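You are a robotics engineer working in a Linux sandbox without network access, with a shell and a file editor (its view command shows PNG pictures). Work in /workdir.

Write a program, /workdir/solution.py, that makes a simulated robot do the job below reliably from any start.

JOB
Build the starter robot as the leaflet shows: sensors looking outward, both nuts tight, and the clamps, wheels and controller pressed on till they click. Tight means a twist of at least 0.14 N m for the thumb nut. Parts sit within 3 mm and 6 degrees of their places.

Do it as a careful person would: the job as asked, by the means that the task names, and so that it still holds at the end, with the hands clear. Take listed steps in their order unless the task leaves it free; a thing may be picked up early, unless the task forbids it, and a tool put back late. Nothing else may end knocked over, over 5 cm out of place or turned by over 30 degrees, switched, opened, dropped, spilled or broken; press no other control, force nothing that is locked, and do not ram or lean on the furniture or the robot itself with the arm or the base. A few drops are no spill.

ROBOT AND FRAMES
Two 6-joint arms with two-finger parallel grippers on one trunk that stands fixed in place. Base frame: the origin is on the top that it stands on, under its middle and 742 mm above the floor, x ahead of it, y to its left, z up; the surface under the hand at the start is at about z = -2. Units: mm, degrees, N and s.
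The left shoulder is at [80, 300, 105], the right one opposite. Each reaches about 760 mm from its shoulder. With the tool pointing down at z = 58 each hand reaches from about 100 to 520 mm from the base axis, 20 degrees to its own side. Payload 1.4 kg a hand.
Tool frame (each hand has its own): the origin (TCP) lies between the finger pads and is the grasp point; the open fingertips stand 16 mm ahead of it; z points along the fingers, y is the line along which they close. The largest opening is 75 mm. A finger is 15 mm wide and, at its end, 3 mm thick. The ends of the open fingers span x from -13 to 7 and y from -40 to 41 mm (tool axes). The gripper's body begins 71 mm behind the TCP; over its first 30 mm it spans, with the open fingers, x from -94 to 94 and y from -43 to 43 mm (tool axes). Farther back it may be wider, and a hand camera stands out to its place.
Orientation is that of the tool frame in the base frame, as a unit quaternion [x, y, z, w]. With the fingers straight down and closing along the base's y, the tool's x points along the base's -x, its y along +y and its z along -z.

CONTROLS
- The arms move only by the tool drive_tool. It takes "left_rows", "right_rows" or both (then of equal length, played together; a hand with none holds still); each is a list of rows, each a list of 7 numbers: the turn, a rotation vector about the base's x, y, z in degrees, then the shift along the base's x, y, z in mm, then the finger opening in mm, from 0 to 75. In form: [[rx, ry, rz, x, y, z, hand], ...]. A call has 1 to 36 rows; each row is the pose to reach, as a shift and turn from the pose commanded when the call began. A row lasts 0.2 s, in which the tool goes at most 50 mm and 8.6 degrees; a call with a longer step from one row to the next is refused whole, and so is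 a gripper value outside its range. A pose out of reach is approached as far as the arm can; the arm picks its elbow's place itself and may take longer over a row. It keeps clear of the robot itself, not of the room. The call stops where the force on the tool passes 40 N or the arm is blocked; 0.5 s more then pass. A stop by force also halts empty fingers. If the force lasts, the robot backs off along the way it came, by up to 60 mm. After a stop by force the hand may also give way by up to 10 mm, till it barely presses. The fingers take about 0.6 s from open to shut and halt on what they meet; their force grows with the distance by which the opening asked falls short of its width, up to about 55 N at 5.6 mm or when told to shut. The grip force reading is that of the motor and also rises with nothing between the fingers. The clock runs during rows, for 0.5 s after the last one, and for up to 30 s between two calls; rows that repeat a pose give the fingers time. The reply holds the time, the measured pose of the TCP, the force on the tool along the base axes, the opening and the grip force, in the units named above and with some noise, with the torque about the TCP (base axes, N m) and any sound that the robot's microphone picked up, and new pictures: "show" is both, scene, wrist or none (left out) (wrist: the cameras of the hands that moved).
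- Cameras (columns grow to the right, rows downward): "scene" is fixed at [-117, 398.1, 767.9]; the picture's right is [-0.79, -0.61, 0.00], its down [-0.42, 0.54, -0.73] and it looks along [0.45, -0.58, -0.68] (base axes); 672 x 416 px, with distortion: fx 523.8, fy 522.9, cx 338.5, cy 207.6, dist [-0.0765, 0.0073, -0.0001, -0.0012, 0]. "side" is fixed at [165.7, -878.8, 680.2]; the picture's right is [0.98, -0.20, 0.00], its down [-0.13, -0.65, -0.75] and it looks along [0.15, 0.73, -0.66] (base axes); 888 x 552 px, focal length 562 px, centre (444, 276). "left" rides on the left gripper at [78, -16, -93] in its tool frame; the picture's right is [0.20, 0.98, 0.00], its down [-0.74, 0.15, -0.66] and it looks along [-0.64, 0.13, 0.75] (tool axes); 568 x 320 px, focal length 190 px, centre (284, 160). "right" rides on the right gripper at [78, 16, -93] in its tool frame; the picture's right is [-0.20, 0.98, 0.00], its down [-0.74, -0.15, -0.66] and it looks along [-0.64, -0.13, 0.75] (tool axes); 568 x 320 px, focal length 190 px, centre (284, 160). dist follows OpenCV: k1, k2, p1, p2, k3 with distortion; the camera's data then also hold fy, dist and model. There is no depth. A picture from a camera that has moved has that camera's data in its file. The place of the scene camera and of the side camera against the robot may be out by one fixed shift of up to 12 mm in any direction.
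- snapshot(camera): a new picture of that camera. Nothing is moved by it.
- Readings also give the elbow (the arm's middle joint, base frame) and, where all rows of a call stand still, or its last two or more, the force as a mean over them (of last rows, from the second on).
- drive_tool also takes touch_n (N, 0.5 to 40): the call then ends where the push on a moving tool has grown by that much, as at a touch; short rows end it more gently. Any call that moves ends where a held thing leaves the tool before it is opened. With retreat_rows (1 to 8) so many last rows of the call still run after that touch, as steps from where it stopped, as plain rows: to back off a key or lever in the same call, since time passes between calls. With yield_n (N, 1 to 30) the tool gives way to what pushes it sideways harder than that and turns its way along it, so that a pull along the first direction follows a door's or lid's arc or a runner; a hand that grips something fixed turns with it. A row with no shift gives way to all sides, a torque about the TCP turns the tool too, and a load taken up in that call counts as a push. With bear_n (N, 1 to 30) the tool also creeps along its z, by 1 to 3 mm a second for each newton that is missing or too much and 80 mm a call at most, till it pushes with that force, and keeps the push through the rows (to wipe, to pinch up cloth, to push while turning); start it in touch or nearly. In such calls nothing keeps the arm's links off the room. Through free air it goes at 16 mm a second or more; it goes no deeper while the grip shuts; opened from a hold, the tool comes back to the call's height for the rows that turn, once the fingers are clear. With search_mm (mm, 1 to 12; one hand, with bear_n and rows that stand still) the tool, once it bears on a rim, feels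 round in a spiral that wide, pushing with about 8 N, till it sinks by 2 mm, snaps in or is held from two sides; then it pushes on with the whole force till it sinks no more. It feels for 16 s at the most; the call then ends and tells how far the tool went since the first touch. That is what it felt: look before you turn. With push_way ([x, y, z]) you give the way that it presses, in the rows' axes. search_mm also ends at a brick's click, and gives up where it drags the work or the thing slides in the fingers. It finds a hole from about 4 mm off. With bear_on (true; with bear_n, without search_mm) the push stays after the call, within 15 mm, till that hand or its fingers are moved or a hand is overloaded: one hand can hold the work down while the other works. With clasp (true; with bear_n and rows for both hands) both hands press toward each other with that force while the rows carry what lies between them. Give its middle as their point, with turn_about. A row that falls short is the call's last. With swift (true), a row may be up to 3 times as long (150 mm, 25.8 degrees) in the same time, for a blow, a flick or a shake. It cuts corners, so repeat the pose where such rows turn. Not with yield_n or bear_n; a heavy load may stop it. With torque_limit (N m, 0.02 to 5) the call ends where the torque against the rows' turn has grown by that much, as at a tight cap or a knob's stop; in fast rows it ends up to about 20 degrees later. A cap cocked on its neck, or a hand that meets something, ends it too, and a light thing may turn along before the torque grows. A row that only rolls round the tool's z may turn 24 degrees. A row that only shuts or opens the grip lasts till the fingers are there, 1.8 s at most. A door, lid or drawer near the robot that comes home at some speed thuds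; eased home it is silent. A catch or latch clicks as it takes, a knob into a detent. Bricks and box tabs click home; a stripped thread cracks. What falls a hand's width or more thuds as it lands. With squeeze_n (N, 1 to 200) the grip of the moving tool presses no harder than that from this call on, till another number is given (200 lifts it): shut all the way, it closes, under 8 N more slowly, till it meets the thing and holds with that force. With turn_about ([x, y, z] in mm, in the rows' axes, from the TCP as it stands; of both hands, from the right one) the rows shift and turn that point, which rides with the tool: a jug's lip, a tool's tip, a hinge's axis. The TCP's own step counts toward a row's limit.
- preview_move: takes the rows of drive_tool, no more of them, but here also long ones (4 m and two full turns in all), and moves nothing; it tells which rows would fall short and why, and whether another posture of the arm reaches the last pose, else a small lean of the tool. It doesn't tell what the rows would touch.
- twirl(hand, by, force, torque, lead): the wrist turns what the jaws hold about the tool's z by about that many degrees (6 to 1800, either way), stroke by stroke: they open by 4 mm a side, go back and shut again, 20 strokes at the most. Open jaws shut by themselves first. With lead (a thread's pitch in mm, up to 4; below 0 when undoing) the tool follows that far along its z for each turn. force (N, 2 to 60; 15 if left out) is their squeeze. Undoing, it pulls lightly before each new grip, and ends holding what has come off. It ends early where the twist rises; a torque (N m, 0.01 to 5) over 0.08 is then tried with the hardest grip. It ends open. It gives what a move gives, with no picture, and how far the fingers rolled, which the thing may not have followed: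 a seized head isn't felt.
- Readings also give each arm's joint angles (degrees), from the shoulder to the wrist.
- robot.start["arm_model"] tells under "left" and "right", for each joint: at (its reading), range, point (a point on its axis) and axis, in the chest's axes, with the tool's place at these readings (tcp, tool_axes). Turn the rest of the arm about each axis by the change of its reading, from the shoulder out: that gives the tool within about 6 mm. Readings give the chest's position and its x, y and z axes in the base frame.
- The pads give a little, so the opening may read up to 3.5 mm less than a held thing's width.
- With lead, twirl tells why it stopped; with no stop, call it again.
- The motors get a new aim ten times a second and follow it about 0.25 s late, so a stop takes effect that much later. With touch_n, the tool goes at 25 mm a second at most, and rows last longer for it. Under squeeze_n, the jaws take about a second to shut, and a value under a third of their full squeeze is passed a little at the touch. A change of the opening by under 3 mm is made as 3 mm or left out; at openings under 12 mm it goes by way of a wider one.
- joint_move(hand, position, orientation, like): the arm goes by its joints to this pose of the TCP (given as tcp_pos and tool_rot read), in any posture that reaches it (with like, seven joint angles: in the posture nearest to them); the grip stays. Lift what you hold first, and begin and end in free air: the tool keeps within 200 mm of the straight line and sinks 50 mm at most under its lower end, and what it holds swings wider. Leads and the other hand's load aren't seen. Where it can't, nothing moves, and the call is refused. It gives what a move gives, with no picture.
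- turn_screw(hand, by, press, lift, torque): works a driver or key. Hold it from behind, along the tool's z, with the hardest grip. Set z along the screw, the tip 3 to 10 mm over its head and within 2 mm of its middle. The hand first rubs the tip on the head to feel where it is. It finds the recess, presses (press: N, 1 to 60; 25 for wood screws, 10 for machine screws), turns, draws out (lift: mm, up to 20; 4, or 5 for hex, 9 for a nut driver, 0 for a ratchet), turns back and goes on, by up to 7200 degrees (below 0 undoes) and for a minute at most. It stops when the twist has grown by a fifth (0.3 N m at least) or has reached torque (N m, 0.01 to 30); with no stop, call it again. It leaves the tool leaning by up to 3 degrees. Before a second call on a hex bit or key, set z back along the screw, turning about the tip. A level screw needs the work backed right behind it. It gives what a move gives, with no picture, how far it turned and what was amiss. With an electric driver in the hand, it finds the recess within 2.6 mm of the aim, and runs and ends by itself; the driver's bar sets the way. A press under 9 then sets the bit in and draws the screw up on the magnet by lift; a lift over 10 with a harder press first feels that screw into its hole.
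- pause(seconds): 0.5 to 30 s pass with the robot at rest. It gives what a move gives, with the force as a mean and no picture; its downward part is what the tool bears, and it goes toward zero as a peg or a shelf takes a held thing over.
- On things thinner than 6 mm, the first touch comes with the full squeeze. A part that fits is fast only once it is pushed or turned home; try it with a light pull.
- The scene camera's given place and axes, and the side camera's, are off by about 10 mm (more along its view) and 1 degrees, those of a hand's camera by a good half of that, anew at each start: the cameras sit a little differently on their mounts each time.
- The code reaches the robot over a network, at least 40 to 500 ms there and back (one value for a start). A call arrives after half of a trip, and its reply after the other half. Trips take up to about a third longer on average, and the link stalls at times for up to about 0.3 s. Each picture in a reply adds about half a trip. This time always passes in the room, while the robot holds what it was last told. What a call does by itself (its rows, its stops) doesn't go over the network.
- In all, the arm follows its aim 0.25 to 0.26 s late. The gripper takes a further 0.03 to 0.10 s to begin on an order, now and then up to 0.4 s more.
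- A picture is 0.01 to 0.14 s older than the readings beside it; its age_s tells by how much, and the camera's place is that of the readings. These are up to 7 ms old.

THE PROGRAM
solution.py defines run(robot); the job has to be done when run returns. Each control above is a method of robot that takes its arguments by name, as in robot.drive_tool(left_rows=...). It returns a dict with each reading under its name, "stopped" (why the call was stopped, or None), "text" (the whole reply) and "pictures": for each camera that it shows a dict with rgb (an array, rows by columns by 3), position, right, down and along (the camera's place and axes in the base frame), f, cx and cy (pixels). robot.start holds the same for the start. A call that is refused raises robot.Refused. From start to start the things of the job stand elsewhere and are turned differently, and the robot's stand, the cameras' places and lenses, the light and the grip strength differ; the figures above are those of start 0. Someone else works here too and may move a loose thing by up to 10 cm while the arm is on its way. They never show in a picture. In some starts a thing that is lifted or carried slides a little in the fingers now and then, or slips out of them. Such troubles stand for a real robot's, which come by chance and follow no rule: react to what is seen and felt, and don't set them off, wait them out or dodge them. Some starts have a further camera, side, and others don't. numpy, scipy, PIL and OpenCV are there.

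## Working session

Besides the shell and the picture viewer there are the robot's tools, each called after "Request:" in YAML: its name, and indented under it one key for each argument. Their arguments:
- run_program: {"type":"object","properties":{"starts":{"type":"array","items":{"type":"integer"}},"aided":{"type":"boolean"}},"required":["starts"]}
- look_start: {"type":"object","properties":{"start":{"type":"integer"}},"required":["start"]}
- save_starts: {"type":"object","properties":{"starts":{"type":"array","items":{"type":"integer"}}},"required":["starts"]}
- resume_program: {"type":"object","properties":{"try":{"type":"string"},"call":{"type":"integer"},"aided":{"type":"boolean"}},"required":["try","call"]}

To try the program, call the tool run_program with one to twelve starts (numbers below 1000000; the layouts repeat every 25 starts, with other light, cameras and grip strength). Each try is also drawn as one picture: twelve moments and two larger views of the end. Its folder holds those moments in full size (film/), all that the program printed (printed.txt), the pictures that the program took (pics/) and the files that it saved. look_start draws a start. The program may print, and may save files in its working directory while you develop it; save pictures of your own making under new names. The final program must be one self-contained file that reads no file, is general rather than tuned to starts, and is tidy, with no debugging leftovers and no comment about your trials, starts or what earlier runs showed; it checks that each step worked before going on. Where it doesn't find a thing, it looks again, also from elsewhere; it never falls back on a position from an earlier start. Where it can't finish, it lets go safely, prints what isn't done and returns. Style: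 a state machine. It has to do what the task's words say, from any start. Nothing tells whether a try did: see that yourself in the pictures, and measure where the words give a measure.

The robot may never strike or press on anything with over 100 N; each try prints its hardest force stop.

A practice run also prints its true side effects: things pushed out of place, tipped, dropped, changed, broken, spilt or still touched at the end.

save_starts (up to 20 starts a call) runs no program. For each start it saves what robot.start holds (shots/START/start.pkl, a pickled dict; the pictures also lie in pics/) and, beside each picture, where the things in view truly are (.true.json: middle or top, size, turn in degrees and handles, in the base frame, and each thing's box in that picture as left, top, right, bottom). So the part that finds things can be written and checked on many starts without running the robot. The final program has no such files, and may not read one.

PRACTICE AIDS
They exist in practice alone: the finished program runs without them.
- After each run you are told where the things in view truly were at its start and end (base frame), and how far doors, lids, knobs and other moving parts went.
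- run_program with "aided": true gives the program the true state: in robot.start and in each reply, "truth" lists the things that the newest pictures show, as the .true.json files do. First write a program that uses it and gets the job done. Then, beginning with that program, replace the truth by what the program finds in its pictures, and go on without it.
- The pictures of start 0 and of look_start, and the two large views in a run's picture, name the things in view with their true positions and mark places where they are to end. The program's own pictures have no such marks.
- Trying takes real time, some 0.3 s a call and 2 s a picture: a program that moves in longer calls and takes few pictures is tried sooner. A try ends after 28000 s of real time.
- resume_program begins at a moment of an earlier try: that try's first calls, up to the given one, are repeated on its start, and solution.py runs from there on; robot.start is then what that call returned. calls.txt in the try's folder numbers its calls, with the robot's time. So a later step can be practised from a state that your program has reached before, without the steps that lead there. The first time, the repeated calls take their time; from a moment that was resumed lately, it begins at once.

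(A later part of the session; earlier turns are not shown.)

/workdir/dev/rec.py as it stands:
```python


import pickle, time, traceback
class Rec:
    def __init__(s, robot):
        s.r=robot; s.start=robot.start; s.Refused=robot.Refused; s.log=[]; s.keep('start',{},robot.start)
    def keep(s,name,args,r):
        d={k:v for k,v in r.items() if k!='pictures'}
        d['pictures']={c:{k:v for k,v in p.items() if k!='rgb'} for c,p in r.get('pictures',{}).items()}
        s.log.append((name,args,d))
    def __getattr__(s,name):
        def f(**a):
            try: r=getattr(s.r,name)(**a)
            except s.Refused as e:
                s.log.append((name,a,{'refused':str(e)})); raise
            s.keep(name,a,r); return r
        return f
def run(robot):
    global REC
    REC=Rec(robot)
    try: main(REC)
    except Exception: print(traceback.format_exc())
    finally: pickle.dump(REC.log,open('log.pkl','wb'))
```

```bash
cd /workdir && ls && cat mk.sh && wc -l src/*.py dev/*.py exp/*.py
```

```text
ba.py
dev
exp
fing.py
mk.sh
montage.py
pics
runs
shots
shp.py
solution.py
src
start0
t_arm.py
t_c1.py
t_chas.py
t_ekf.py
t_ekf2.py
t_ekf3.py
t_fing.py
t_geo.py
t_v.py
t_v2.py
tl.py
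#!/bin/bash
cd /workdir; cat src/*.py dev/rec.py "$@" > solution.py && python3 -c "import solution"
  141 src/a_geometry.py
  125 src/b_solids.py
   62 src/c_shapes.py
  174 src/d_picture.py
   83 src/e_world.py
   75 src/f_kit.py
   80 src/g_arms.py
  141 src/h_room.py
   70 src/i_eyes.py
   23 dev/rec.py
   33 exp/base.py
   15 exp/leaf.py
   24 exp/low.py
   41 exp/orbit.py
   18 exp/steps.py
   31 exp/touch.py
 1136 total
```

```bash
cd /workdir && cat src/a_geometry.py src/b_solids.py
```

```text
import collections
import functools
import itertools
import re
from dataclasses import dataclass, field

import cv2
import numpy as np
from scipy import ndimage
from scipy.spatial import ConvexHull
from scipy.spatial.transform import Rotation

# ------------------------------------------------------------------ poses (4 x 4, mm and degrees)

HANDS = ("left", "right")
RAD = np.pi / 180


def shift(x=0.0, y=0.0, z=0.0):
    pose = np.eye(4)
    pose[:3, 3] = x, y, z
    return pose


def turn(x=0.0, y=0.0, z=0.0):
    """The turn by a rotation vector."""
    pose = np.eye(4)
    pose[:3, :3] = cv2.Rodrigues(np.array([x, y, z], float) * RAD)[0]
    return pose


def inv(pose):
    out = np.eye(4)
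    out[:3, :3] = pose[:3, :3].T
    out[:3, 3] = -pose[:3, :3].T @ pose[:3, 3]
    return out


def to_pose(step):
    """The pose for six numbers: a rotation vector, then a shift."""
    return shift(*step[3:]) @ turn(*step[:3])


def to_step(pose):
    return np.r_[Rotation.from_matrix(pose[:3, :3]).as_rotvec(degrees=True), pose[:3, 3]]


def carry(pose, points):
    return np.asarray(points, float) @ pose[:3, :3].T + pose[:3, 3]


def length(vector):
    return np.linalg.norm(vector, axis=-1)


def unit(vector):
    return np.asarray(vector, float) / np.maximum(length(vector), 1e-9)[..., None]


def wrap(angle):
    return (angle + 180) % 360 - 180


def yaw_of(pose):
    return np.arctan2(pose[1, 0], pose[0, 0]) / RAD


def between(a, b, share):
    """The pose that share of the way from a to b."""
    return a @ to_pose(to_step(inv(a) @ b) * share)


def restep(pose):
    """The matrix that turns a small step of a frame into the step of what rides on it at pose."""
    back, (x, y, z) = pose[:3, :3].T, pose[:3, 3]
    matrix = np.zeros((6, 6))
    matrix[:3, :3] = matrix[3:, 3:] = back
    matrix[3:, :3] = back @ [[0, z, -y], [-z, 0, x], [y, -x, 0]] * RAD
    return matrix


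SAME = np.eye(4)
DOWN = turn(y=180)

# ------------------------------------------------------------------ arm kinematics

BASE = {"left": np.array([60.0, 300.0, 105.0]), "right": np.array([60.0, -300.0, 105.0])}
LINKS = ((0, 0, 0), (20, 0, 0), (0, 0, 264), (-60, 0, 245), (0, 0, 74.05), (0, 0, 0))
AXES = (2, 1, 1, 1, 0, 2)
FLANGE = np.array([44.0, 0.0, 166.3])
LOWEST = np.array([-148.0, -88, 14, -88, -88, -118])
HIGHEST = np.array([148.0, 118, 175, 88, 88, 118])


def joint_frames(hand, joints):
    """The frames of the six joints and of the tool."""
    pose, frames = shift(*BASE[hand]), []
    for link, axis, angle in zip(LINKS, AXES, joints):
        pose = pose @ shift(*link) @ turn(*(np.eye(3)[axis] * angle))
        frames.append(pose)
    return frames + [pose @ shift(*FLANGE)]


def forward(hand, joints):
    return joint_frames(hand, joints)[-1]


def inverse(hand, pose):
    """The joint angles for a tool pose; beyond the reach the elbow's angle falls under its range."""
    wrist = pose[:3, 3] - pose[:3, :3] @ FLANGE - BASE[hand]
    swing = np.arctan2(wrist[1], wrist[0])
    axes = turn(z=-swing / RAD)[:3, :3] @ pose[:3, :3]
    pitch = np.arctan2(axes[0, 2], axes[2, 2]) % (2 * np.pi)
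    side = -np.arcsin(np.clip(axes[1, 2], -1, 1))
    roll = np.arctan2(axes[1, 0], axes[1, 1])
    out = np.hypot(wrist[0], wrist[1]) - LINKS[1][0] - LINKS[4][2] * np.sin(pitch)
    up = wrist[2] - LINKS[4][2] * np.cos(pitch)
    upper, fore = LINKS[2][2], np.hypot(LINKS[3][0], LINKS[3][2])
    cosine = (out ** 2 + up ** 2 - upper ** 2 - fore ** 2) / (2 * upper * fore)
    bend = np.arccos(np.clip(cosine, -1, 1))
    shoulder = np.arctan2(out, up) - np.arctan2(fore * np.sin(bend), upper + fore * np.cos(bend))
    elbow = bend - np.arctan2(LINKS[3][0], LINKS[3][2]) - max(cosine - 1, 0)
    return np.array([swing, shoulder, elbow, pitch - shoulder - elbow, side, roll]) / RAD


def gravity_torques(frames):
    """Roughly what the arm's weight puts on each joint, in N m."""
    masses = ((1, 1.3, (frames[1][:3, 3] + frames[2][:3, 3]) / 2), (2, 1.0, (frames[2][:3, 3] + frames[3][:3, 3]) / 2),
              (3, 0.8, frames[4][:3, 3]), (5, 0.8, carry(frames[5], (10, 0, 70))))
    torques = np.zeros(6)
    for index, (frame, axis) in enumerate(zip(frames, AXES)):
        moment = sum(mass * (place - frame[:3, 3]) for link, mass, place in masses if link >= index)
        torques[index] = 0.00981 * (moment[0] * frame[1, axis] - moment[1] * frame[0, axis])
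    return torques


def joint_room(joints):
    """How many degrees the joint nearest to its end has left."""
    return min((joints - LOWEST).min(), (HIGHEST - joints).min())


# ------------------------------------------------------------------ solids made of convex pieces


def box(xs, ys, zs, colour):
    return prism([(xs[0], ys[0]), (xs[1], ys[0]), (xs[1], ys[1]), (xs[0], ys[1])], zs, colour)


def prism(outline, zs, colour):
    return np.array([[(x, y, z) for x, y in outline] for z in zs], float), colour


def cone(x, y, radii, zs, colour, sides=16):
    angles = np.arange(sides) * 2 * np.pi / sides
    return np.array([np.c_[x + radius * np.cos(angles), y + radius * np.sin(angles), np.full(sides, z)]
                     for radius, z in zip(radii, zs)]), colour


def rod(x, y, radius, zs, colour, sides=16):
    return cone(x, y, (radius, radius), zs, colour, sides)


def ball(x, y, z, radius, colour):
    bands = np.array([(-70, -25), (-25, 25), (25, 70)]) * RAD
    return [cone(x, y, radius * np.cos(band), z + radius * np.sin(band), colour, 8) for band in bands]


def rim(half_x, half_y, wall, zs, colour):
    """Four walls round a rectangular pocket."""
    long = (-half_x - wall, half_x + wall)
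    return ([box(long, (s * half_y, s * (half_y + wall)), zs, colour) for s in (-1, 1)] +
            [box((s * half_x, s * (half_x + wall)), (-half_y, half_y), zs, colour) for s in (-1, 1)])


def placed(pose, pieces):
    return [(carry(pose, rings), colour) for rings, colour in pieces]


def paired(pieces):
    """The pieces and their mirror image in x."""
    return pieces + placed(np.diag([-1.0, 1, 1, 1]), pieces)


class Solid:
    """A shape of convex pieces, each spanned between two rings of corners, with its faces and edges."""

    def __init__(self, pieces):
        self.pieces = pieces
        normals, offsets, colours, edges, pairs, self.first = [], [], [], [], [], [0]
        for (low, high), colour in pieces:
            count, first = len(low), self.first[-1]
            low_next, high_next = np.roll(low, -1, 0), np.roll(high, -1, 0)
            ways = unit(np.vstack([np.cross(high_next - low, high - low_next),
                                   np.cross(low, low_next).sum(0), np.cross(high, high_next).sum(0)]))
            middles = np.vstack([(low + low_next + high + high_next) / 4, low.mean(0), high.mean(0)])
            ways *= np.sign(((middles - middles[-2:].mean(0)) * ways).sum(1))[:, None]
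            sides = first + np.arange(count)
            normals.append(ways)
            offsets.append((ways * middles).sum(1))
            colours += [colour] * (count + 2)
            edges += [np.stack(ends, 1) for ends in ((low, low_next), (high, high_next), (low, high))]
            pairs += [np.c_[sides, np.full(count, first + count)], np.c_[sides, np.full(count, first + count + 1)],
                      np.c_[sides, np.roll(sides, 1)]]
            self.first.append(first + count + 2)
        self.normals, self.offsets, self.colours = np.vstack(normals), np.hstack(offsets), np.array(colours)
        self.edges, self.pairs = np.vstack(edges), np.vstack(pairs)
        self.sharp = (self.normals[self.pairs[:, 0]] * self.normals[self.pairs[:, 1]]).sum(1) < 0.6
        self.corners = np.vstack([rings.reshape(-1, 3) for rings, _ in pieces])
        self.first_corner = np.cumsum([0] + [rings.size // 3 for rings, _ in pieces[:-1]])
        self.low, self.high = self.corners.min(0), self.corners.max(0)
        self.middle = (self.low + self.high) / 2
        self.radius = length(self.corners - self.middle).max()

    def cast(self, pose, rays):
        """For rays (x, y, 1) of a camera that sees the solid at pose: 1 / depth and the face met."""
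        nearness, faces = np.zeros(len(rays)), np.zeros(len(rays), int)
        corners = carry(pose, self.corners)
        flat = corners[:, :2] / np.maximum(corners[:, 2:], 1e-3)
        some = np.flatnonzero(((rays[:, :2] > flat.min(0)) & (rays[:, :2] < flat.max(0))).all(1))
        if not len(some):
            return nearness, faces
        xs, ys = rays[some, 0], rays[some, 1]
        normals = self.normals @ pose[:3, :3].T
        offsets = self.offsets + normals @ pose[:3, 3] + 1e-9
        planes = normals / offsets[:, None]
        lows, highs = np.minimum.reduceat(flat, self.first_corner), np.maximum.reduceat(flat, self.first_corner)
        for first, last, low, high in zip(self.first, self.first[1:], lows, highs):
            inside = some[(xs > low[0]) & (xs < high[0]) & (ys > low[1]) & (ys < high[1])]
            front = offsets[first:last] < 0
            if len(inside) and front.any():
                meets = planes[first:last] @ rays[inside].T
                entry = meets[front].min(0)
                hit = entry > np.maximum(meets[~front].max(0), nearness[inside])
                nearness[inside[hit]] = entry[hit]
                faces[inside[hit]] = first + np.flatnonzero(front)[meets[front][:, hit].argmin(0)]
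        return nearness, faces

    def outline(self, pose, step):
        """Points every step (in ray units) on the edges that face the camera: their edge and share of it."""
        front = self.offsets + self.normals @ (pose[:3, :3].T @ pose[:3, 3]) < 0
        one, other = front[self.pairs].T
        ends = carry(pose, self.edges)
        shown = np.flatnonzero(((one != other) | (one & self.sharp)) & (ends[:, :, 2].min(1) > 5))
        flat = ends[shown, :, :2] / ends[shown, :, 2:]
        run = np.r_[0, np.cumsum(np.minimum(length(flat[:, 1] - flat[:, 0]), 3))]
        marks = np.arange(step / 2, run[-1], step)
        index = np.searchsorted(run, marks) - 1
        return shown[index], (marks - run[index]) / np.diff(run)[index]

    def on_edges(self, edges, shares):
        return self.edges[edges, 0] + shares[:, None] * (self.edges[edges, 1] - self.edges[edges, 0])

    def skeleton(self, step):
        """Points every step along all edges."""
        counts = np.ceil(length(self.edges[:, 1] - self.edges[:, 0]) / step).astype(int)
        points = self.on_edges(np.repeat(np.arange(len(counts)), counts), np.hstack([np.arange(n) / n for n in counts]))
        return np.unique(points.round(1), axis=0)

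    def distance(self, points, limit):
        """How near the nearest of the points comes, up to limit; under 0 inside."""
        near = points[((points > self.low - limit) & (points < self.high + limit)).all(1)]
        if not len(near):
            return limit
        return min(np.maximum.reduceat(self.normals @ near.T - self.offsets[:, None], self.first[:-1]).min(), limit)
```

```bash
cd /workdir && cat src/c_shapes.py src/d_picture.py
```

```text
# ------------------------------------------------------------------ the shapes of the kit, as they lie on the table

BLUE, NAVY, GREEN, RED = (0.25, 0.5, 1.0), (0.27, 0.3, 0.62), (0.2, 0.72, 0.36), (1.1, 0.2, 0.24)
ORANGE, YELLOW, BRASS, BRONZE = (1.25, 0.62, 0.22), (1.3, 1.05, 0.2), (1.0, 0.74, 0.26), (0.62, 0.47, 0.17)
WHITE, CREAM, STEEL, GLINT = (1.3, 1.3, 1.3), (1.25, 1.23, 1.15), (0.9, 0.9, 0.92), (1.9, 1.9, 1.9)
GREY, DARK, BLACK = (0.62, 0.62, 0.6), (0.33, 0.33, 0.35), (0.24, 0.23, 0.24)

PLATE = 13.2
AXLE = 27.5
POSTS = ((26, 6.5), (-26, 6.5), (33, 48.5), (-33, 48.5))
SLOTS = (shift(0, -52.5), shift(32, -42.5) @ turn(z=45), shift(-32, -42.5) @ turn(z=-45))
ALONG_X = turn(y=90)

CHASSIS = Solid([box((-36, 36), (-46, 52), (0, PLATE - 3.5), BLACK)] + placed(shift(z=PLATE), [
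    prism([(-45.9, 59.4), (-45.9, -43.4), (-29.9, -59.4), (29.9, -59.4), (45.9, -43.4), (45.9, 59.4)], (-3.5, 0), BLUE),
    box((-5.7, 5.7), (AXLE - 11.1, AXLE + 11.1), (0, 9.3), BLUE),
    *placed(shift(y=-17.5), rim(22.5, 11.5, 2.3, (0, 4.3), BLUE)),
    *[piece for slot in SLOTS for piece in placed(slot, rim(7.25, 2.75, 2.6, (0, 7.7), BLUE))],
    *paired([*[box(xs, (AXLE + side * 8.3, AXLE + side * 11.2), (0, 6.8), BLUE)
               for xs in ((5.7, 16.3), (31.6, 45.5)) for side in (-1, 1)],
             box((42.5, 45.5), (AXLE - 8.3, AXLE + 8.3), (0, 5.1), BLUE),
             rod(*POSTS[0], 2.25, (0, 29.3), STEEL, 10), rod(*POSTS[2], 2.35, (0, 36), STEEL, 10)])]))
MOTOR = Solid(placed(shift(z=8) @ ALONG_X, [
    box((-7.2, 7.2), (-7.2, 7.2), (-18.2, -16.2), BLACK), box((-7.5, 7.5), (-7.5, 7.5), (-16.2, 3.4), STEEL),
    box((-8, 8), (-8, 8), (3.4, 18.1), BRASS), rod(0, 0, 1.1, (18.1, 33), GLINT, 8)]))
CLAMP = Solid([box((-9.4, -6.5), (-11.45, 11.45), (0, 13.8), ORANGE),
               *[box((-6.5, 9.4), (side * 8.35, side * 11.45), (0, 13.8), ORANGE) for side in (-1, 1)]])
WHEEL = Solid(placed(shift(z=24) @ ALONG_X, [
    rod(0, 0, 20, (-5.4, 5.4), BLACK, 24), rod(0, 0, 16, (-5.9, 5.9), CREAM, 24), rod(0, 0, 2.8, (-5.92, -5.9), DARK, 12)]))
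BATTERY = Solid([box((-21.9, 21.9), (-11, 11), (0, 14.6), YELLOW), box((-17, 17), (-8, 8), (14.6, 14.62), WHITE)])
SENSOR = Solid([box((-7, 7), (-2.5, 2.5), (0, 8), BLACK), box((-9, 9), (-3.9, 3.9), (8, 28), BLACK),
                box((-8.8, 8.8), (3.9, 4.1), (8.2, 27.8), GREEN),
                *ball(4.5, -5.9, 18.6, 3.4, RED), *ball(-4.5, -5.9, 18.6, 3.4, WHITE)])
SPACER = Solid([rod(0, 0, 6, (0, 23.9), CREAM), rod(0, 0, 2.55, (23.9, 23.92), GREY, 12)])
DECK = Solid([box((-41.9, 41.9), (-27.9, 27.9), (12, 14), GREEN), prism([(-5.5, -20.2), (0, -26.8), (5.5, -20.2)], (14, 14.02), WHITE),
              *paired([box((4.8, 10.4), (-17.4, 17.4), (14, 21.6), BLACK), box((20.7, 32.8), (-6.9, 5.2), (14, 15.1), DARK),
                       rod(37.2, -2, 2.5, (14, 19.6), STEEL, 10),
                       *[rod(x, y - AXLE, radius, (14, top), colour, 12) for x, y in POSTS[::2]
                         for radius, top, colour in ((4.85, 14.02, BRONZE), (2.8, 14.04, GREY))]])])
NUT = Solid([rod(0, 0, 5.8, (0, 5.6), BRONZE), rod(0, 0, 11, (5.6, 15), BRASS, 20), rod(0, 0, 2.5, (15, 15.02), BLACK, 12)])
CONTROLLER = Solid([box((-10, 10), (-18.5, 18.5), (7, 8.6), NAVY), box((-6.8, 6.8), (-12.8, 4.5), (8.6, 17.6), STEEL),
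                    box((-4, 4), (13, 18.8), (8.6, 11.8), WHITE), *paired([box((7, 8.2), (-15, 15), (0, 7), BRONZE)])])

# ------------------------------------------------------------------ the gripper, in the tool's frame

MOUNTS = {"left": to_pose([-34.2, -28.0, 74.85, 78.2, -15.5, -92.3]), "right": to_pose([-29.45, -36.05, 96.8, 78.8, 15.9, -93.4])}
FINGER_RINGS = np.array([[(front, inner, z), (front - 0.04 * (outer - inner), outer, z), (back, outer, z), (back, inner, z)]
                         for z, front, back, inner, outer in ((16, 6.15, -5.05, -0.1, 2.85), (-10.9, 6.58, -30.07, 0.85, 7.4),
                                                              (-53.1, 7.18, -69.32, 4.1, 24.9), (-60.9, 7.29, -76.57, 4.7, 24.85))])


def fingers(gap):
    finger = placed(shift(y=gap / 2), [(FINGER_RINGS[index:index + 2], DARK) for index in range(3)])
    return Solid(finger + placed(np.diag([1.0, -1, 1, 1]), finger))


def housing(hand, gap):
    side = 1 if hand == "left" else -1
    return Solid([box((-88, -6), (-48, 48), (-100, -63), DARK),
                  box((-18, 13), (side * (gap / 2 + 29), side * (gap / 2 - 30)), (-75, -55), DARK)])


# ------------------------------------------------------------------ matching solids with a picture

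OPPONENT = np.array([[1 / 3, 1 / 3, 1 / 3], [1, -1, 0], [0.5, 0.5, -1]], np.float32)


def tones(colours):
    """Log brightness, red against green and yellow against blue."""
    return np.log(colours + 0.06) @ OPPONENT.T


class Picture:
    """A hand camera's picture, scaled so that the table is about (1, 1, 1)."""

    def __init__(self, data):
        some = data["rgb"][::3, ::3].reshape(-1, 3).astype(float)
        pale = some[np.argsort(2 * some.min(1) - some.max(1))[len(some) * 3 // 5:]]
        white = np.maximum(np.median(pale, 0), 20)
        self.rgb = (data["rgb"] / white).astype(np.float32)
        self.f, self.centre = data["f"], np.array([data["cx"], data["cy"]]) - 0.5
        self.size = np.array(self.rgb.shape[1::-1])

    def project(self, points):
        return points[..., :2] / np.maximum(points[..., 2:], 1e-3) * self.f + self.centre

    def rays(self, pixels):
        return np.c_[(pixels - self.centre) / self.f, np.ones(len(pixels))]

    def holds(self, pixels, margin=2):
        return ((pixels > margin) & (pixels < self.size - 1 - margin)).all(-1)

    def sample(self, pixels):
        return cv2.remap(self.rgb, pixels.astype(np.float32), None, cv2.INTER_CUBIC, borderMode=cv2.BORDER_REPLICATE)


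def render(scene, rays, up):
    """What the rays meet among (solid, pose) pairs: its index or -1, its depth and its shaded colour."""
    nearest, owner, colour = np.full(len(rays), 1e-4), np.full(len(rays), -1), np.ones((len(rays), 3))
    for index, (solid, pose) in enumerate(scene):
        nearness, faces = solid.cast(pose, rays)
        hit = np.flatnonzero(nearness > nearest)
        light = 0.62 + solid.normals[faces[hit]] @ (pose[:3, :3].T @ (0.28 * up - (0, 0, 0.13)))
        nearest[hit], owner[hit], colour[hit] = nearness[hit], index, solid.colours[faces[hit]] * light[:, None]
    return owner, 1 / nearest, colour


class Match:
    """The edges that one solid of a scene should show, and the edges that the picture has near them."""

    PITCH = 0.5

    def __init__(self, picture, scene, index, up, reach, spacing=2.0):
        solid, pose = scene[index]
        self.picture, self.reach = picture, reach
        edges, shares = solid.outline(pose, spacing / picture.f)
        points = solid.on_edges(edges, shares)
        seen = carry(pose, points)
        pixels = picture.project(seen)
        along = unit(picture.project(carry(pose, solid.on_edges(edges, shares + 0.01))) - pixels)
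        across = along[:, ::-1] * (1, -1)
        owner, depth, colour = render(scene, picture.rays(np.vstack([pixels + k * across for k in (-0.05, 0.05, -0.9, 0.9)])), up)
        owner, depth, colour = owner.reshape(4, -1), depth.reshape(4, -1), tones(colour).reshape(4, -1, 3)
        contrast = (colour[3] - colour[2]) * (1, 2, 2)
        hidden = ((depth[2:] < seen[:, 2] - 4) & (owner[2:] != index)).any(0) | (depth[:2].min(0) < seen[:, 2] - 0.8)
        keep = ~hidden & picture.holds(pixels) & (length(contrast) > 0.1) & (length(colour[1] - colour[0]) > 0.05)
        self.count = int(keep.sum())
        self.edges, self.shares = edges[keep], shares[keep]
        self.points, self.pixels, self.across = points[keep], pixels[keep], across[keep]
        self.offsets, self.strengths = np.zeros((self.count, 1)), np.zeros((self.count, 1))
        self.trust = np.clip(length(contrast[keep]) / 0.8, 0.3, 1) * spacing / 2
        if self.count:
            self.find_edges(along[keep], contrast[keep])

    def find_edges(self, along, contrast):
        """The strongest steps of colour across each edge point, weighed by their likeness to the one expected."""
        steps = np.arange(-self.reach - 2, self.reach + 2.1, self.PITCH)
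        line = self.pixels[:, None] + steps[:, None] * self.across[:, None]
        profile = np.maximum(sum(self.picture.sample(line + k * along[:, None]) for k in (-1, 0, 1)) / 3, 0)
        slope = length(profile[:, 4:-2] - profile[:, 2:-4])
        tone = tones(profile)
        change = (tone[:, 7:-1] - tone[:, 1:-7]) * (1, 2, 2)
        before, here, after = slope[:, :-2], slope[:, 1:-1], slope[:, 2:]
        clear = (here / (0.03 + 0.05 * profile[:, 4:-4].mean(2))) ** 2
        expected = length(contrast)[:, None]
        agreement = (change * contrast[:, None]).sum(2) / expected / np.maximum(length(change), 0.4 * expected)
        doubt = np.clip(0.6 - 0.8 * expected, 0.03, 1)
        strength = clear / (1 + clear) * (doubt + (1 - doubt) * np.clip(agreement, 0, 1) ** 2)
        strength *= (here > before) & (here >= after)
        strength *= here / np.maximum(ndimage.maximum_filter1d(here * (strength > 0.3), 11, axis=1), here + 1e-6)
        places = steps[4:-4] + self.PITCH * (after - before) / np.maximum(2 * (2 * here - before - after), 1e-6)
        best = np.argsort(-strength, axis=1)[:, :2 + int(self.reach) // 2]
        self.offsets = np.clip(np.take_along_axis(places, best, 1), -self.reach, self.reach)
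        self.strengths = np.take_along_axis(strength, best, 1)

    def moved(self, pose):
        """How far across itself each edge point lies with the solid at pose, and how that follows the pose."""
        seen = carry(pose, self.points)
        moves = ((self.picture.project(seen) - self.pixels) * self.across).sum(1)
        pull = np.c_[self.across, -(self.across * seen[:, :2]).sum(1) / seen[:, 2]] * (self.picture.f / seen[:, 2:])
        pull = pull @ pose[:3, :3]
        return moves, np.c_[np.cross(self.points, pull) * RAD, pull]

    def pull(self, pose, blur):
        """The normal equations (6 x 6 and 6) for a step of the pose, in its own frame, toward the edges."""
        moves, slopes = self.moved(pose)
        misses = self.offsets - moves[:, None]
        shares = self.strengths * np.exp(-0.5 * (misses / blur) ** 2)
        shares *= (self.trust / (shares.sum(1) + 0.15) / (0.7 + blur ** 2))[:, None]
        return (slopes.T * shares.sum(1)) @ slopes, slopes.T @ (shares * misses).sum(1)

    def votes(self, moves, blur):
        """The summed support for each row of moves of the edge points."""
        steps = np.arange(-self.reach - 1, self.reach + 1.1, self.PITCH)
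        table = (self.strengths[:, None] * np.exp(-0.5 * ((self.offsets[:, None] - steps[:, None]) / blur) ** 2)).max(2)
        table[:, [0, -1]] = 0
        cells = np.clip(np.rint((moves - steps[0]) / self.PITCH).astype(int), 0, len(steps) - 1)
        return table[np.arange(self.count), cells] @ self.trust

    def support(self, pose, blur=0.8):
        """The share of the edges that the picture bears out with the solid at pose."""
        misses = self.offsets - self.moved(pose)[0][:, None]
        return (self.strengths * np.exp(-0.5 * (misses / blur) ** 2)).max(1) @ self.trust / (self.trust.sum() + 1)


@dataclass
class Sighting:
    """A solid's pose in a camera, the share of its edges that was seen, and what they tell of a step of that pose."""
    pose: np.ndarray
    support: float = 0.0
    count: int = 0
    weight: np.ndarray = None
    pull: np.ndarray = None


def sight(picture, scene, index, up, doubt):
    """Fits one solid of the scene to the picture, from a pose that is known up to the covariance doubt."""
    scene = list(scene)
    solid, guess = scene[index]
    pose, firmness = guess, np.linalg.inv(doubt + np.eye(6) * 1e-4)
    middle = carry(pose, solid.middle)
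    slide = picture.f / middle[2] * np.c_[np.eye(2), -middle[:2] / middle[2]] @ pose[:3, :3] @ restep(shift(*solid.middle))[3:]
    scatter = slide @ doubt @ slide.T + np.eye(2) * 0.1
    stages = [(5, (1.8, 1.4, 1.1)), (3, (0.9, 0.7, 0.6, 0.6))]
    if np.trace(scatter) > 2:
        reach = int(min(3 * np.sqrt(np.trace(scatter)) + 2, 30))
        match = Match(picture, scene, index, up, reach)
        if match.count < 8:
            return Sighting(pose)
        moves = np.mgrid[-reach:reach + 1:1.3, -reach:reach + 1:1.3].reshape(2, -1).T
        blur = np.clip(np.sqrt(np.trace(doubt[:3, :3])) * RAD * solid.radius * picture.f / middle[2], 1.2, 3)
        oddness = (moves @ np.linalg.inv(scatter) * moves).sum(1)
        move = moves[(match.votes(moves @ match.across.T, blur) / (1 + oddness / 30)).argmax()]
        pose = pose @ to_pose(doubt @ slide.T @ np.linalg.solve(scatter, move))
        stages = [(9, (3.5, 3, 2.5))] * int(blur > 1.5) + stages
    for reach, blurs in stages:
        scene[index] = solid, pose
        match = Match(picture, scene, index, up, reach)
        if match.count < 8:
            return Sighting(pose)
        for blur in blurs:
            weight, pull = match.pull(pose, blur)
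            pose = pose @ to_pose(np.linalg.solve(weight + firmness, pull + firmness @ to_step(inv(pose) @ guess)))
    weight, pull = match.pull(pose, 0.6)
    soften = np.linalg.inv(np.eye(6) + weight @ shape_doubt(solid, pose))
    return Sighting(pose, match.support(pose), match.count, soften @ weight, soften @ pull)


def shape_doubt(solid, pose):
    """The covariance that slightly wrong edges leave in a fitted pose, however many of them are seen."""
    share = 0.2 / solid.radius
    depth = np.r_[0, 0, 0, share * (solid.middle - inv(pose)[:3, 3])]
    about = restep(shift(*-solid.middle))
    return about @ np.diag([(share / RAD) ** 2] * 3 + [0.1 ** 2] * 3) @ about.T + np.outer(depth, depth)
```

```bash
cd /workdir && cat src/e_world.py src/f_kit.py src/g_arms.py
```

```text
# ------------------------------------------------------------------ where the tools and the things truly are

OFFSETS, SAG, STAND, SEATING, DRIFT = np.arange(30).reshape(5, 6)
ARM_SPREAD = np.ravel([(0.8, 1.0, 1.2, 1.8, 1.5, 4.5), (0.01, 0.04, 0.05, 0.3, 0.35, 0.01), (0.9, 0.9, 0.01, 3.5, 3.5, 2.5),
                       (0.2, 0.2, 0.01, 0.25, 0.15, 0.5), (0.15, 0.15, 0.15, 0.35, 0.35, 0.35)])
USUAL_SAG = np.array([0, 0.03, 0.04, 0.75, 0.8, 0])
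USUAL_TORQUES = np.array([0, 7, 5, 0, 0, 0])
FIRST = {"left": 0, "right": len(ARM_SPREAD)}
TABLE = 2 * len(ARM_SPREAD)


class World:
    """A Kalman filter over the errors of the arms' readings, the table's height and each thing's x, y and yaw."""

    def __init__(self):
        self.state = np.r_[np.zeros(TABLE), -2.0]
        self.cov = np.diag(np.r_[ARM_SPREAD, ARM_SPREAD, 5.0] ** 2)

    @property
    def table(self):
        return self.state[TABLE]

    def new_place(self):
        self.state, self.cov = np.pad(self.state, (0, 3)), np.pad(self.cov, (0, 3))
        return np.arange(len(self.state) - 3, len(self.state))

    def put(self, place, pose, spread):
        """Forgets what was known of a place and starts it anew."""
        self.state[place] = pose[0, 3], pose[1, 3], yaw_of(pose)
        self.cov[place], self.cov[:, place] = 0, 0
        self.loosen(place, spread)

    def loosen(self, place, spread):
        self.cov[place, place] += np.square(spread)

    def pose(self, place):
        x, y, yaw = self.state[place]
        return shift(x, y, self.table) @ turn(z=yaw)

    def travel(self, hand, degrees):
        """The part of an arm's error that depends on its posture fades as its joints move."""
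        drift, kept = FIRST[hand] + DRIFT, 0.97 * np.exp(-degrees / 60)
        self.state[drift] *= kept
        self.cov[drift] *= kept
        self.cov[:, drift] *= kept
        self.cov[drift, drift] += (1 - kept ** 2) * ARM_SPREAD[DRIFT] ** 2

    def errors(self, hand, joints):
        """The errors of the joints, of the arm's stand and of the tool's seat at these readings."""
        state = self.state[FIRST[hand]:]
        torques = gravity_torques(joint_frames(hand, joints)) - USUAL_TORQUES
        return (state[OFFSETS] + (USUAL_SAG + state[SAG]) * torques,
                shift(*BASE[hand]) @ to_pose(state[STAND]) @ shift(*-BASE[hand]), to_pose(state[SEATING] + state[DRIFT]))

    def tool(self, hand, joints):
        off, stand, seat = self.errors(hand, joints)
        return stand @ forward(hand, joints + off) @ seat

    def joints(self, hand, pose):
        """What the joints read with the tool truly at pose."""
        off, stand, seat = self.errors(hand, inverse(hand, pose))
        return inverse(hand, inv(stand) @ pose @ inv(seat)) - off

    def slopes(self, hand, joints, place, pose):
        """How the state steps a thing at pose, which rides on place, against the tool."""
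        slopes, first = np.zeros((6, len(self.state))), FIRST[hand]
        frames = joint_frames(hand, joints + self.errors(hand, joints)[0])
        axes = -np.array([restep(inv(frame) @ pose)[:, axis] for frame, axis in zip(frames, AXES)]).T
        slopes[:, first + OFFSETS], slopes[:, first + SAG] = axes, axes * (gravity_torques(frames) - USUAL_TORQUES)
        slopes[:, first + STAND] = -restep(shift(*-BASE[hand]) @ pose)
        slopes[:, first + SEATING] = slopes[:, first + DRIFT] = -restep(inv(frames[-1]) @ pose)
        slopes[:, np.r_[place, TABLE]] = restep(inv(shift(*self.pose(place)[:3, 3])) @ pose)[:, [3, 4, 2, 5]]
        return slopes

    def learn(self, slopes, weight, pull):
        """Takes in normal equations for a step that follows the state by slopes."""
        cross = self.cov @ slopes.T
        gain = cross @ np.linalg.inv(np.eye(len(pull)) + weight @ slopes @ cross)
        self.state = self.state + gain @ pull
        self.cov = self.cov - gain @ weight @ cross.T
        self.cov = (self.cov + self.cov.T) / 2


# ------------------------------------------------------------------ the kit: how its parts lie, are held and go together

PAD = 10.0


@dataclass(eq=False)
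class Pinch:
    """Where the pads take a part: they close along the frame's y, and the hand comes from its z if it can."""
    frame: np.ndarray
    width: float
    cost: float = 0.0


@dataclass(eq=False)
class Kind:
    name: str
    solid: Solid
    pinches: list
    twins: list = field(default_factory=lambda: [SAME])
    falls: list = field(default_factory=list)

    def __post_init__(self):
        self.skeleton = self.solid.skeleton(3 if self.solid.radius < 100 else 30)
        self.rests = [SAME] + [shift(*-carry(fall, self.solid.middle)[:2], -carry(fall, self.solid.corners)[:, 2].min()) @ fall
                               for fall in self.falls]


@dataclass(eq=False)
class Seat:
    """A part's pose on the chassis, how far from it the two first meet, and along which way."""
    kind: Kind
    pose: np.ndarray
    entry: float
    way: tuple = (0, 0, 1)


@dataclass(eq=False)
class Thing:
    """A thing rides at offset on a place of the world, or in the tool of the arm that holds it."""
    kind: Kind
    place: np.ndarray
    offset: np.ndarray
    seat: Seat = None


def spins(axis, count, height=0.0):
    return [shift(z=height) @ turn(**{axis: 360 * index / count}) @ shift(z=-height) for index in range(count)]


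ACROSS = turn(z=90)
KINDS = {kind.name: kind for kind in (
    Kind("chassis", CHASSIS, [Pinch(shift(0, POSTS[0][1], PLATE + 23) @ ACROSS, 56.5)]),
    Kind("motor", MOTOR, [Pinch(shift(0, 0, 14.5), 16)], spins("x", 4, 8)),
    Kind("clamp", CLAMP, [Pinch(shift(-6, 0, 6.9) @ turn(y=-90), 23)], spins("x", 2, 6.9), [turn(y=90), turn(y=-90), turn(x=90)]),
    Kind("wheel", WHEEL, [Pinch(shift(z=24), 40), Pinch(shift(z=38) @ ACROSS, 12, 30)], spins("x", 24, 24), [turn(y=90), turn(y=-90)]),
    Kind("battery", BATTERY, [Pinch(shift(z=12), 22), Pinch(shift(z=12) @ ACROSS, 44, 10)], spins("z", 2), [turn(x=90), turn(x=180)]),
    Kind("sensor", SENSOR, [Pinch(shift(z=20) @ ACROSS, 18)], falls=[turn(x=-93), turn(x=70), turn(y=90), turn(y=-90)]),
    Kind("spacer", SPACER, [Pinch(shift(z=21), 12)], spins("z", 24), [turn(x=90)]),
    Kind("deck", DECK, [Pinch(shift(z=14), 56)], falls=[SAME]),
    Kind("nut", NUT, [Pinch(shift(z=11), 22)], spins("z", 24), [turn(x=180), turn(x=90)]),
    Kind("controller", CONTROLLER, [Pinch(shift(0, -3, 15.8) @ ACROSS, 13.6)], falls=[turn(y=180), turn(y=110), turn(y=-110)]))}

SIDES = ((1, SAME), (-1, turn(z=180)))
SEATS = [Seat(KINDS[name], shift(z=PLATE) @ pose, *rest) for name, pose, *rest in (
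    *[("motor", shift(24 * side, AXLE) @ facing, 9.3) for side, facing in SIDES],
    *[("clamp", shift(24 * side, AXLE, 9.6) @ turn(y=90) @ shift(z=-6.9), 16) for side, _ in SIDES],
    *[("wheel", shift(53 * side, AXLE, -16) @ facing, 10, (side, 0, 0)) for side, facing in SIDES],
    ("battery", shift(y=-17.5), 4.3),
    *[("sensor", slot, 7.7) for slot in SLOTS],
    *[("spacer", shift(x, y), 36 if y > AXLE else 29.3) for x, y in POSTS],
    ("deck", shift(0, AXLE, 12), 12),
    *[("nut", shift(x, y, 26), 10) for x, y in POSTS[2:]],
    ("controller", shift(0, AXLE, 26.6), 7))]


# ------------------------------------------------------------------ moving one arm

READING_SIGNS = {"left": np.array([-1, 1, 1, 1, -1, -1]), "right": np.ones(6)}
STIFFNESS = np.array([80.0, 80, 80, 10, 10, 10])
WIDE = 75.0


class Trouble(Exception):
    """A step did not work out."""


class Arm:
    """One arm with its readings, its camera and what it holds. Poses given to it are true ones."""

    def __init__(self, hand, world, call):
        self.hand, self.world, self.call = hand, world, call
        self.joints = self.held = self.pinch = self.first_hold = None
        self.gap = self.opening = WIDE
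        self.force = self.torque = np.zeros(3)
        self.mount = MOUNTS[hand]

    def read(self, reply):
        angles = np.array(reply[self.hand + "_joint angles"])[[0, 1, 3, 4, 5, 6]] - (0, 0, 0, 0, 90, 0)
        pose = shift(*reply[self.hand + "_tcp_pos"])
        pose[:3, :3] = Rotation.from_quat(reply[self.hand + "_tool_rot"]).as_matrix()
        pose[:3, :3] = between(forward(self.hand, angles * READING_SIGNS[self.hand]), pose, 0.4)[:3, :3]
        joints = inverse(self.hand, pose)
        if self.joints is not None and np.abs(joints - self.joints).max() > 0.3:
            self.world.travel(self.hand, np.abs(joints - self.joints).max())
        self.joints, self.gap = joints, reply[self.hand + "_finger_gap"]
        self.force = np.array(reply.get(self.hand + "_mean force", reply[self.hand + "_force"]))
        self.torque = np.array(reply[self.hand + "_torque"])

    @property
    def tool(self):
        return self.world.tool(self.hand, self.joints)

    @property
    def camera(self):
        return self.tool @ self.mount

    def joints_for(self, pose):
        return self.world.joints(self.hand, pose)

    def play(self, postures, opening=None, origin=None, show=None, **options):
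        """One row for each posture, counted from the posture origin, or else from the one that the arm is in."""
        if opening is not None:
            self.opening = float(np.clip(opening, 0, WIDE))
        poses = [forward(self.hand, joints) for joints in [self.joints if origin is None else origin, *postures]]
        while True:
            start, part, poses = poses[0], poses[1:37], poses[36:]
            rows = [np.r_[to_step(pose @ inv(start))[:3], pose[:3, 3] - start[:3, 3], self.opening].tolist() for pose in part]
            if show and len(poses) < 2:
                options["show"] = show
            reply = self.call("drive_tool", **{self.hand + "_rows": rows}, **options)
            if len(poses) < 2 or reply["stopped"] or "out of reach" in reply["text"]:
                return reply

    def line(self, goal, pace=20.0, start=None):
        """The postures on the straight way to goal, pace mm apart at most."""
        start = self.tool if start is None else start
        step = to_step(inv(start) @ goal)
        count = int(max(length(step[:3]) / min(8, pace / 2), length(step[3:]) / pace)) + 1
        return [self.joints_for(between(start, goal, (index + 1) / count)) for index in range(count)]

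    def move(self, goal, pace=20.0, **options):
        postures = self.line(goal, pace)
        return self.play(postures + postures[-1:] * ("show" in options), **options)

    def grip(self, opening, **options):
        return self.play([self.joints], opening, **options)

    def strained(self, force):
        """The posture to ask for so that the soft joints push with this force where the tool is now."""
        frames = joint_frames(self.hand, self.joints)
        tip = carry(frames[-1], (0, 0, 16))
        torques = np.array([np.cross(tip - frame[:3, 3], force) @ frame[:3, axis] for frame, axis in zip(frames, AXES)])
        return self.joints + torques / 1000 / STIFFNESS / RAD
```

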